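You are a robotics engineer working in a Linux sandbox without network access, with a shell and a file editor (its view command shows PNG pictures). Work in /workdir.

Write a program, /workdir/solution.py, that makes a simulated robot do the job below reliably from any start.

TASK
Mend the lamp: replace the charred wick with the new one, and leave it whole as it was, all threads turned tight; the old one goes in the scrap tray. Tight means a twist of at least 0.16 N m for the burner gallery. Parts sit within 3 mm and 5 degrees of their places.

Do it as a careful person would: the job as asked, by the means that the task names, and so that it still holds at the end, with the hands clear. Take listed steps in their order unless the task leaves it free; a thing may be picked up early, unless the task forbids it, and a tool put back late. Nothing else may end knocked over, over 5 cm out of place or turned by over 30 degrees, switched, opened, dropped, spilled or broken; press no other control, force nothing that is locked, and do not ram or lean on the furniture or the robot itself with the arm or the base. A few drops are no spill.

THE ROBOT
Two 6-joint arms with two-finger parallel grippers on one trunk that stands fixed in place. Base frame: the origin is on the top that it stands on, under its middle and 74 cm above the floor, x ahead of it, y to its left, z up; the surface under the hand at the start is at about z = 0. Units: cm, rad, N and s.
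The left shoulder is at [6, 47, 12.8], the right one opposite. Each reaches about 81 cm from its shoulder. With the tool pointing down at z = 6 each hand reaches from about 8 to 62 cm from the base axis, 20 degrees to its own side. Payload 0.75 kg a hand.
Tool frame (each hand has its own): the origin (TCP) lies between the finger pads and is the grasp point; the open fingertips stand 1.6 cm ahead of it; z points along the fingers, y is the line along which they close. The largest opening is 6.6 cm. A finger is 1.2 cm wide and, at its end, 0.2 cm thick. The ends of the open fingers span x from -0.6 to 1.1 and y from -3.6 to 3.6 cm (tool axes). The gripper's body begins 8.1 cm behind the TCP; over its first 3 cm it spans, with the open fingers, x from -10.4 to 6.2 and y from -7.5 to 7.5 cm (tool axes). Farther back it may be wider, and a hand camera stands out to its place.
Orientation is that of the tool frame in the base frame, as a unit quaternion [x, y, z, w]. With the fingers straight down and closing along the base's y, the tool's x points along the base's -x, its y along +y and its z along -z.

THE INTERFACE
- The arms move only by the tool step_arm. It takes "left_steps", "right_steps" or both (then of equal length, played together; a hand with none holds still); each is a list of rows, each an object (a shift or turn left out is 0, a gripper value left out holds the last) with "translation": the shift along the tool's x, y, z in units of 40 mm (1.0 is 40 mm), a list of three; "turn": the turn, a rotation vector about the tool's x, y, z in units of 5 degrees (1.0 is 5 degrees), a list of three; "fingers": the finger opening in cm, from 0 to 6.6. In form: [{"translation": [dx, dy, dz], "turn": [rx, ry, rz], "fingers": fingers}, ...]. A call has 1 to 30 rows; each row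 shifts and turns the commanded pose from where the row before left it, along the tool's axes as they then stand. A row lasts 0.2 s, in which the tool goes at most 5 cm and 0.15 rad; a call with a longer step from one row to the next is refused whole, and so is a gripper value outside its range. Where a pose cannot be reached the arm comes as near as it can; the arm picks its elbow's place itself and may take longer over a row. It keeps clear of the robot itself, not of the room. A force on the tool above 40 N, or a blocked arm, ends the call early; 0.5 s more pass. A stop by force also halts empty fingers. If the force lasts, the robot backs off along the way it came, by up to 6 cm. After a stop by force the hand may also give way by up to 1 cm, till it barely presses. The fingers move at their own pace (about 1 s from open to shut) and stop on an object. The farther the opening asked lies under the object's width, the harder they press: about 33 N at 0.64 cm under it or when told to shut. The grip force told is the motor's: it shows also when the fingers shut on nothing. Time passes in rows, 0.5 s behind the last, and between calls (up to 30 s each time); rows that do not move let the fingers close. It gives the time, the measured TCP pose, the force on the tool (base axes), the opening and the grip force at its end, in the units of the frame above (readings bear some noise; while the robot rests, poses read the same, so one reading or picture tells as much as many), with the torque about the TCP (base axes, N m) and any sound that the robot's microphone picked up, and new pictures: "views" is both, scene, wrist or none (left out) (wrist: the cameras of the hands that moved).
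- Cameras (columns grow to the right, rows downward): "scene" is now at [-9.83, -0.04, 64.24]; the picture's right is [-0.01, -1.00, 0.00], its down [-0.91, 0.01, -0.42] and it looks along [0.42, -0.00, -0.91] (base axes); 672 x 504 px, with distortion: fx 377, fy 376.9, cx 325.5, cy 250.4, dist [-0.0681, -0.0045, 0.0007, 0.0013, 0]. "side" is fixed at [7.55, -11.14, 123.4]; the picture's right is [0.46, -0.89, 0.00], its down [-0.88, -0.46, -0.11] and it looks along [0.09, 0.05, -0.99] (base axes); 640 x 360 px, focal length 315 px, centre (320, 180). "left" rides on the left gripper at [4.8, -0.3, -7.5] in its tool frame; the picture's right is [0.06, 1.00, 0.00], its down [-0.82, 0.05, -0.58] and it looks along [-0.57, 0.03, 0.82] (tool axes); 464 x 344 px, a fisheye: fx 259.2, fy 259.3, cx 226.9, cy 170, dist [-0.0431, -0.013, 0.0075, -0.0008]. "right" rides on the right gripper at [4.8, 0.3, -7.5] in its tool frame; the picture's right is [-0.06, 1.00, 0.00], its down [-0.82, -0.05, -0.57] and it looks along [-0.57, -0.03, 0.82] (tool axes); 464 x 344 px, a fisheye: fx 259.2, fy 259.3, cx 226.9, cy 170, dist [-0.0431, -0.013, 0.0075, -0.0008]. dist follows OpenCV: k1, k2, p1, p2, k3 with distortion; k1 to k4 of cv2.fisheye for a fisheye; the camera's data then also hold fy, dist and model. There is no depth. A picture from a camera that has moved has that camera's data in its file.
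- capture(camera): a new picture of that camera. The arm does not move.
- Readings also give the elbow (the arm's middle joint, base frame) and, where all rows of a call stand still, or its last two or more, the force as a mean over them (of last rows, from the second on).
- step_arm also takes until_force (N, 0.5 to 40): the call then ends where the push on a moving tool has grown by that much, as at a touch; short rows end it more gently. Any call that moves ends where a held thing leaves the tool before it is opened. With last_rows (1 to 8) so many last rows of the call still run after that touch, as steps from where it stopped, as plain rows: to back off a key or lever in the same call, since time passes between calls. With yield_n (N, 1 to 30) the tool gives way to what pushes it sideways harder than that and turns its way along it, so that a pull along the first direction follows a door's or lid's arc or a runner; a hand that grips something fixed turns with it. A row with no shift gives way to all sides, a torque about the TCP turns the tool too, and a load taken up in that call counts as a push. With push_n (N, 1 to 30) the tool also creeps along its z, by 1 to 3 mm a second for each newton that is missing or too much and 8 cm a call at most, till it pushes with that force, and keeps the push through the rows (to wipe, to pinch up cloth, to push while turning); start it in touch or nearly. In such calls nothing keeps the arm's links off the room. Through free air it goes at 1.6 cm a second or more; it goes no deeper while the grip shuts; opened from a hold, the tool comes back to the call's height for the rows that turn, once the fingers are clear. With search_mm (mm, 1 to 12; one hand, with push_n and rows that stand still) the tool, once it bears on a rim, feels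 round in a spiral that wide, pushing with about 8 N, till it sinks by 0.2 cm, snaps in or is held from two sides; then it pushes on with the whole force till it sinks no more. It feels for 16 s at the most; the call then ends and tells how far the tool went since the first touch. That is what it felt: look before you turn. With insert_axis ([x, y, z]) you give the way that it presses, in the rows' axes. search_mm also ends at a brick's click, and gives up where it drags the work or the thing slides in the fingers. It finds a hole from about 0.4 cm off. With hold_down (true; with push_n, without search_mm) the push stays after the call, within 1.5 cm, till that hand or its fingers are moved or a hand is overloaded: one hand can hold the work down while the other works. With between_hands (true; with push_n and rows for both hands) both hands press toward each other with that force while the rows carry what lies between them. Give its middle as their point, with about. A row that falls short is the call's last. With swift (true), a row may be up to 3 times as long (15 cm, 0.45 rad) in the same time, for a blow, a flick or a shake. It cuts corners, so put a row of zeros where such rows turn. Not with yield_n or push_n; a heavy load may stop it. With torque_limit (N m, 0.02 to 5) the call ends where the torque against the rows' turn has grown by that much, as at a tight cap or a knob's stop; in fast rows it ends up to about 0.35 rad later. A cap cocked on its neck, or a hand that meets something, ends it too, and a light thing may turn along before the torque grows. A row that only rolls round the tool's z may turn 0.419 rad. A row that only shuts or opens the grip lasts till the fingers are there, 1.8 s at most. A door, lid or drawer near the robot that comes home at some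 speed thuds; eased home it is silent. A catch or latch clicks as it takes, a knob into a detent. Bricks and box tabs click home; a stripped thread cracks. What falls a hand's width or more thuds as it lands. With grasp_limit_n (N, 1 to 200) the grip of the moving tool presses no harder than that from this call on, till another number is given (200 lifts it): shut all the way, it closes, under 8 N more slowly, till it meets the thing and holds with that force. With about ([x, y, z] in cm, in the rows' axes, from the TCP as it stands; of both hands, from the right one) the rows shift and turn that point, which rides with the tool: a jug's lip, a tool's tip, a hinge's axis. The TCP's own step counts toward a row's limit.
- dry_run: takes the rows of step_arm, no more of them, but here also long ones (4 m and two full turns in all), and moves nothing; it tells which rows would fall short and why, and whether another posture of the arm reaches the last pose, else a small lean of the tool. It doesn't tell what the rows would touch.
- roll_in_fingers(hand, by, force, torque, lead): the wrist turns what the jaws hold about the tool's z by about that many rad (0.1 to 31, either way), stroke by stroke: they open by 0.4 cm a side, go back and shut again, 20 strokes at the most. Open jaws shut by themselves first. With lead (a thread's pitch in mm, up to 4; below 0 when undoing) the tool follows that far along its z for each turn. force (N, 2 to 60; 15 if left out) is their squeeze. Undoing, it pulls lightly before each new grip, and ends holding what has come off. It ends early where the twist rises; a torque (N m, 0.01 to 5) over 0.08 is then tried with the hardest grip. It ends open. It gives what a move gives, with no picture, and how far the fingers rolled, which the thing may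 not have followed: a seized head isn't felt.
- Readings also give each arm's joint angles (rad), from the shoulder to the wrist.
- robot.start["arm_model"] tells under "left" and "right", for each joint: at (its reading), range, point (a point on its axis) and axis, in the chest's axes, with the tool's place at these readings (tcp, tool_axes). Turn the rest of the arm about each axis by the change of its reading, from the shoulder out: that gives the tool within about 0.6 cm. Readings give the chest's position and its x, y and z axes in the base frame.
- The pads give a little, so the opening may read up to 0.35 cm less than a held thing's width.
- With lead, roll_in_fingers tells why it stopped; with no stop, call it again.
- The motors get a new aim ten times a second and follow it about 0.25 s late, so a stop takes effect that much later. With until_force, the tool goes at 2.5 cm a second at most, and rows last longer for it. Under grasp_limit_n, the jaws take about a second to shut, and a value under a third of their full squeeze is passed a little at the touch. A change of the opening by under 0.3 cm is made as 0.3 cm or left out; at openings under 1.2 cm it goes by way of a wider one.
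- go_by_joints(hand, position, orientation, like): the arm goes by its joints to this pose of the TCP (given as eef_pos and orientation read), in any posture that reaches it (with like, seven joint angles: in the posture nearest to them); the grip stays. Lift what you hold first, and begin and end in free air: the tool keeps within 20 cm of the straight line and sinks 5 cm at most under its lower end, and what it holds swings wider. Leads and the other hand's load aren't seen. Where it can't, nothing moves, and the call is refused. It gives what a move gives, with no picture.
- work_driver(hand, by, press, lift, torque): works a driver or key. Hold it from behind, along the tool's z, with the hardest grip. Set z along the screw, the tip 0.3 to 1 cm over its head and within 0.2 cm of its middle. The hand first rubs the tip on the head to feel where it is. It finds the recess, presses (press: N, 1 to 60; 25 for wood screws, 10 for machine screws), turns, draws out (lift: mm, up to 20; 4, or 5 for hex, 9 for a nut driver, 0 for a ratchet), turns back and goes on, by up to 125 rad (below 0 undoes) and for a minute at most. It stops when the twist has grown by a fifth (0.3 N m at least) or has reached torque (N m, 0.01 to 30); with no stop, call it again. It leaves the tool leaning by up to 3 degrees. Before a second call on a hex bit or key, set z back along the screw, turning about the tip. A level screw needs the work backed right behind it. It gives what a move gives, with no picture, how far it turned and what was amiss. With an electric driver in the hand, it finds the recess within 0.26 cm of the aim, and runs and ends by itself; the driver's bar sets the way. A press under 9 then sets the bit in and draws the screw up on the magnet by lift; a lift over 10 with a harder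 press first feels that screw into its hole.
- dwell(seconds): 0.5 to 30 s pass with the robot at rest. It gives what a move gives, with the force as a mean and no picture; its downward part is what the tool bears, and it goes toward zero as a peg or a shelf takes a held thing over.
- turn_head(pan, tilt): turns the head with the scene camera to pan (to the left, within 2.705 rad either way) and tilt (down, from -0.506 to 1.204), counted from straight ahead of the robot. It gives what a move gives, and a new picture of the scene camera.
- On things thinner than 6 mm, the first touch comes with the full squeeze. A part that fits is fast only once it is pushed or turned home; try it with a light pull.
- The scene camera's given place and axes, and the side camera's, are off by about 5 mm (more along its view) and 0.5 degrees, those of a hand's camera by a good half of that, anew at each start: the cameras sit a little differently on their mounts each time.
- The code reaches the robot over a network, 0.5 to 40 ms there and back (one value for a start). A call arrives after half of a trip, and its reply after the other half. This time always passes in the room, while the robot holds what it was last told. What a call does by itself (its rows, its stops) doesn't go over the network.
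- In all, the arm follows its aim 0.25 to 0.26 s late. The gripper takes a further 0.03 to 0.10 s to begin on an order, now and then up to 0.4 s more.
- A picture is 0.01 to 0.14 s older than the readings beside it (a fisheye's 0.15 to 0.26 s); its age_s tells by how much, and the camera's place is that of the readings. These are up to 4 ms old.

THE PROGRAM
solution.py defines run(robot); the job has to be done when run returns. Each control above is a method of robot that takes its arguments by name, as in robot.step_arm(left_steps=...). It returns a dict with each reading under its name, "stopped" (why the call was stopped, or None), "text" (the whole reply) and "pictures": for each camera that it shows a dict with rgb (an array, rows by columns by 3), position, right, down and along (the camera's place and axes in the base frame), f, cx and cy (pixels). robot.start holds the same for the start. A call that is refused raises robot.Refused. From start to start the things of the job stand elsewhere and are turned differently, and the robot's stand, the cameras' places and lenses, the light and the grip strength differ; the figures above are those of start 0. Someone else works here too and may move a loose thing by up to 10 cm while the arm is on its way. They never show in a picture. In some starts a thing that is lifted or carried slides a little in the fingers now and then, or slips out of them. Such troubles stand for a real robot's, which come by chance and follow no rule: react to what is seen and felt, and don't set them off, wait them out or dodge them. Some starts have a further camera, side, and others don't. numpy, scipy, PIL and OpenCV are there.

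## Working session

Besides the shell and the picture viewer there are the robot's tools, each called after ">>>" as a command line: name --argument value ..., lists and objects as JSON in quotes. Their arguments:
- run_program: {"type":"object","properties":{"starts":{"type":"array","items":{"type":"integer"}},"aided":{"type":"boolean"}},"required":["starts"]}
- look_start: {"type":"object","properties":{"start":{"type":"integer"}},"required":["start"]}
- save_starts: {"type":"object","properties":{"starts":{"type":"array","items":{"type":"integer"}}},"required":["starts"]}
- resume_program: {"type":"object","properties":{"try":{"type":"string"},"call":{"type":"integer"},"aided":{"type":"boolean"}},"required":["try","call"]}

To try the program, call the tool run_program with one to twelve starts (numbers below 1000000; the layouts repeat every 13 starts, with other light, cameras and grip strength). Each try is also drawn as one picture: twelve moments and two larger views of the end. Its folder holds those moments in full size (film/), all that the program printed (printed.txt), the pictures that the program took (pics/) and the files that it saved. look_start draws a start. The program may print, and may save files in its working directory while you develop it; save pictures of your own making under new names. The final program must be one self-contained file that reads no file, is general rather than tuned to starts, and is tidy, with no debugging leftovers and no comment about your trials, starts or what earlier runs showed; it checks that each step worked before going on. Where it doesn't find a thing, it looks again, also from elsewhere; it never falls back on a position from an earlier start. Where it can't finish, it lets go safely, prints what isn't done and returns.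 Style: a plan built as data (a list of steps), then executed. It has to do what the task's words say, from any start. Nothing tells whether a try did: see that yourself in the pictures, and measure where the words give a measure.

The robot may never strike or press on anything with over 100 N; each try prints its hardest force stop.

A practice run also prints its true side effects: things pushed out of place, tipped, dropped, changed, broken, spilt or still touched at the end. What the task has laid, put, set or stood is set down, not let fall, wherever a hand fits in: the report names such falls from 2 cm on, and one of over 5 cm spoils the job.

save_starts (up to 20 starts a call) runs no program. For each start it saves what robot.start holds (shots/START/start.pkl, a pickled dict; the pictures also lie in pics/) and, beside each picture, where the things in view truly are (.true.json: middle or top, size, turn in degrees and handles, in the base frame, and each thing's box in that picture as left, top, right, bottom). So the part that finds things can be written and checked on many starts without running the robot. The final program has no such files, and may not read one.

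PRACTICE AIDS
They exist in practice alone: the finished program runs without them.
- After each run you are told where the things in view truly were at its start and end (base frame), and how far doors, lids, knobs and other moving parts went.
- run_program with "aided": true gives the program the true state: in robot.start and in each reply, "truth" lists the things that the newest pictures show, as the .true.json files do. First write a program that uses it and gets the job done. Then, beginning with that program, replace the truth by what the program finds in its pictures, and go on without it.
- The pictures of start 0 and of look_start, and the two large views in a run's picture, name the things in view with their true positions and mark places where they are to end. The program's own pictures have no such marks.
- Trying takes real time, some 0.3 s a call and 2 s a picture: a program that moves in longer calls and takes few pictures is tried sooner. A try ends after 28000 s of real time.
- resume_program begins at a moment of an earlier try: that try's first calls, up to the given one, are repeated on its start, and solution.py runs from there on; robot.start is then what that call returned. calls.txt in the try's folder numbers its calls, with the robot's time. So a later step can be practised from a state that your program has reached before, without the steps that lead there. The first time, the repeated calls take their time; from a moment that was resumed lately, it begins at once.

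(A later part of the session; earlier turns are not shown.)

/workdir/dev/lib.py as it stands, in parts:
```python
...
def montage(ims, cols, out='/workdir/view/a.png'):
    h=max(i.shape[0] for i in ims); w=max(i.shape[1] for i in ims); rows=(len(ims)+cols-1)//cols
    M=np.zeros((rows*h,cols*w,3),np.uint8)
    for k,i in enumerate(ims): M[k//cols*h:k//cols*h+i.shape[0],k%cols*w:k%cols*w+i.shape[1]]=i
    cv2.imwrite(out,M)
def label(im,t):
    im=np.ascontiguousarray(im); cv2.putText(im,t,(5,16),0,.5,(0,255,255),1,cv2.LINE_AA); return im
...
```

```bash
cd /workdir; cmp solution.py /tmp/solution_v13.py && echo clean
```

```text
clean
```

```bash
cd /workdir/dev; python - <<'EOF'
from lib import *
ims=[label(cv2.resize(cv2.imread(f'/workdir/runs/084_start{s}/film.png')[600:,50:590],(405,300),interpolation=cv2.INTER_AREA),str(s)) for s in range(171,183)]
montage(ims,4)
EOF
cd ..; cmp solution.py runs/084_start182/solution.py && echo "same as tried"
```

```text
same as tried
```

View /workdir/view/a.png

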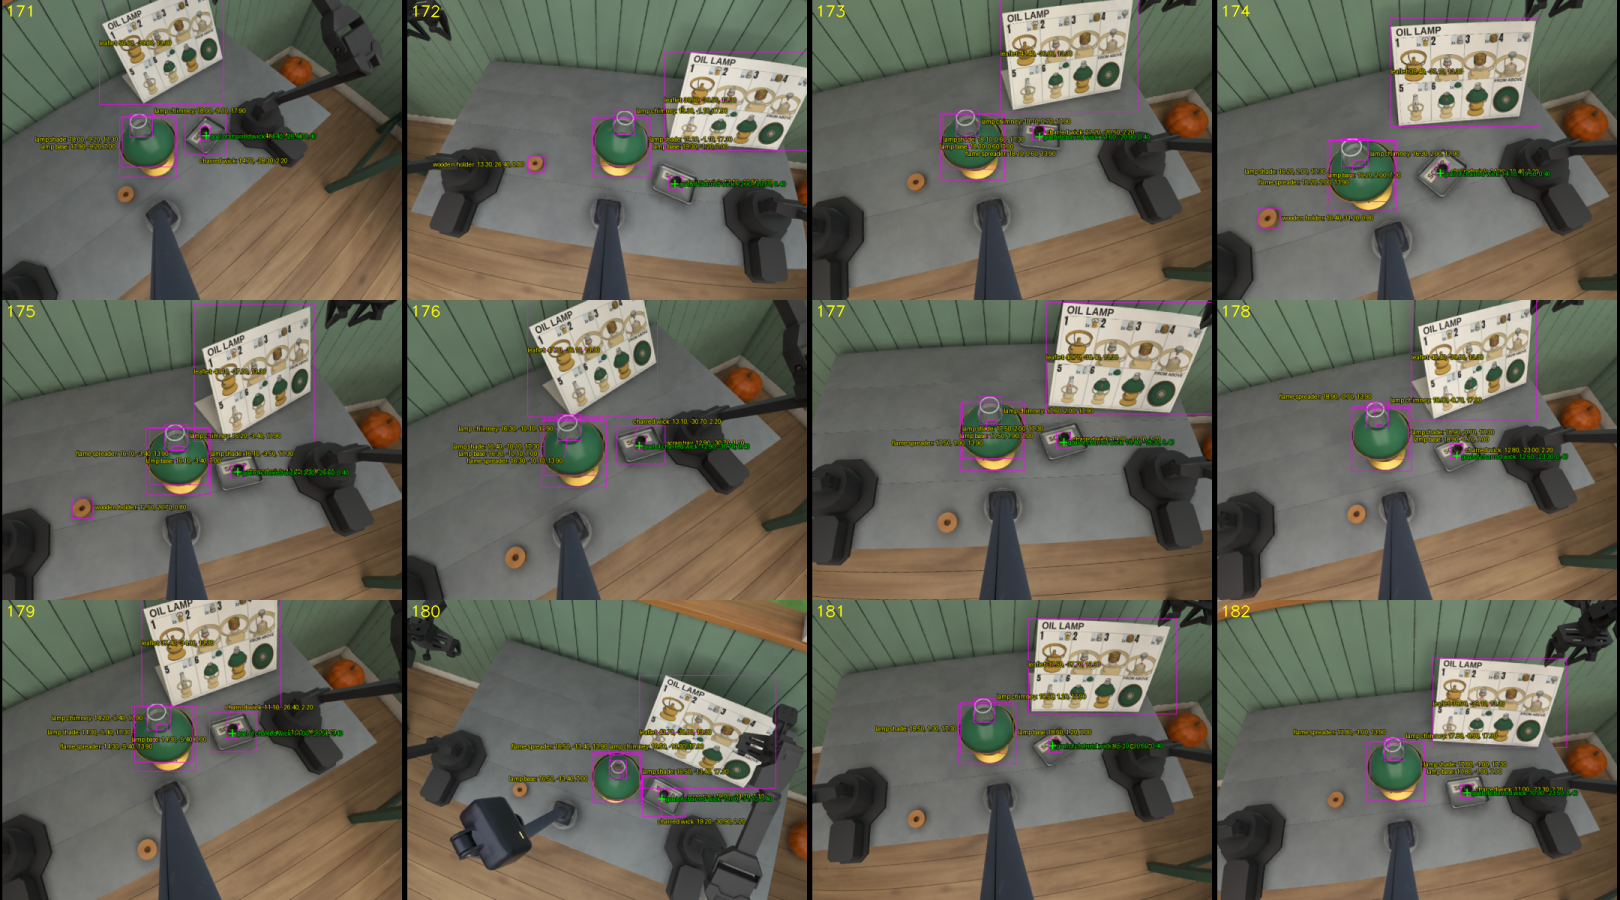

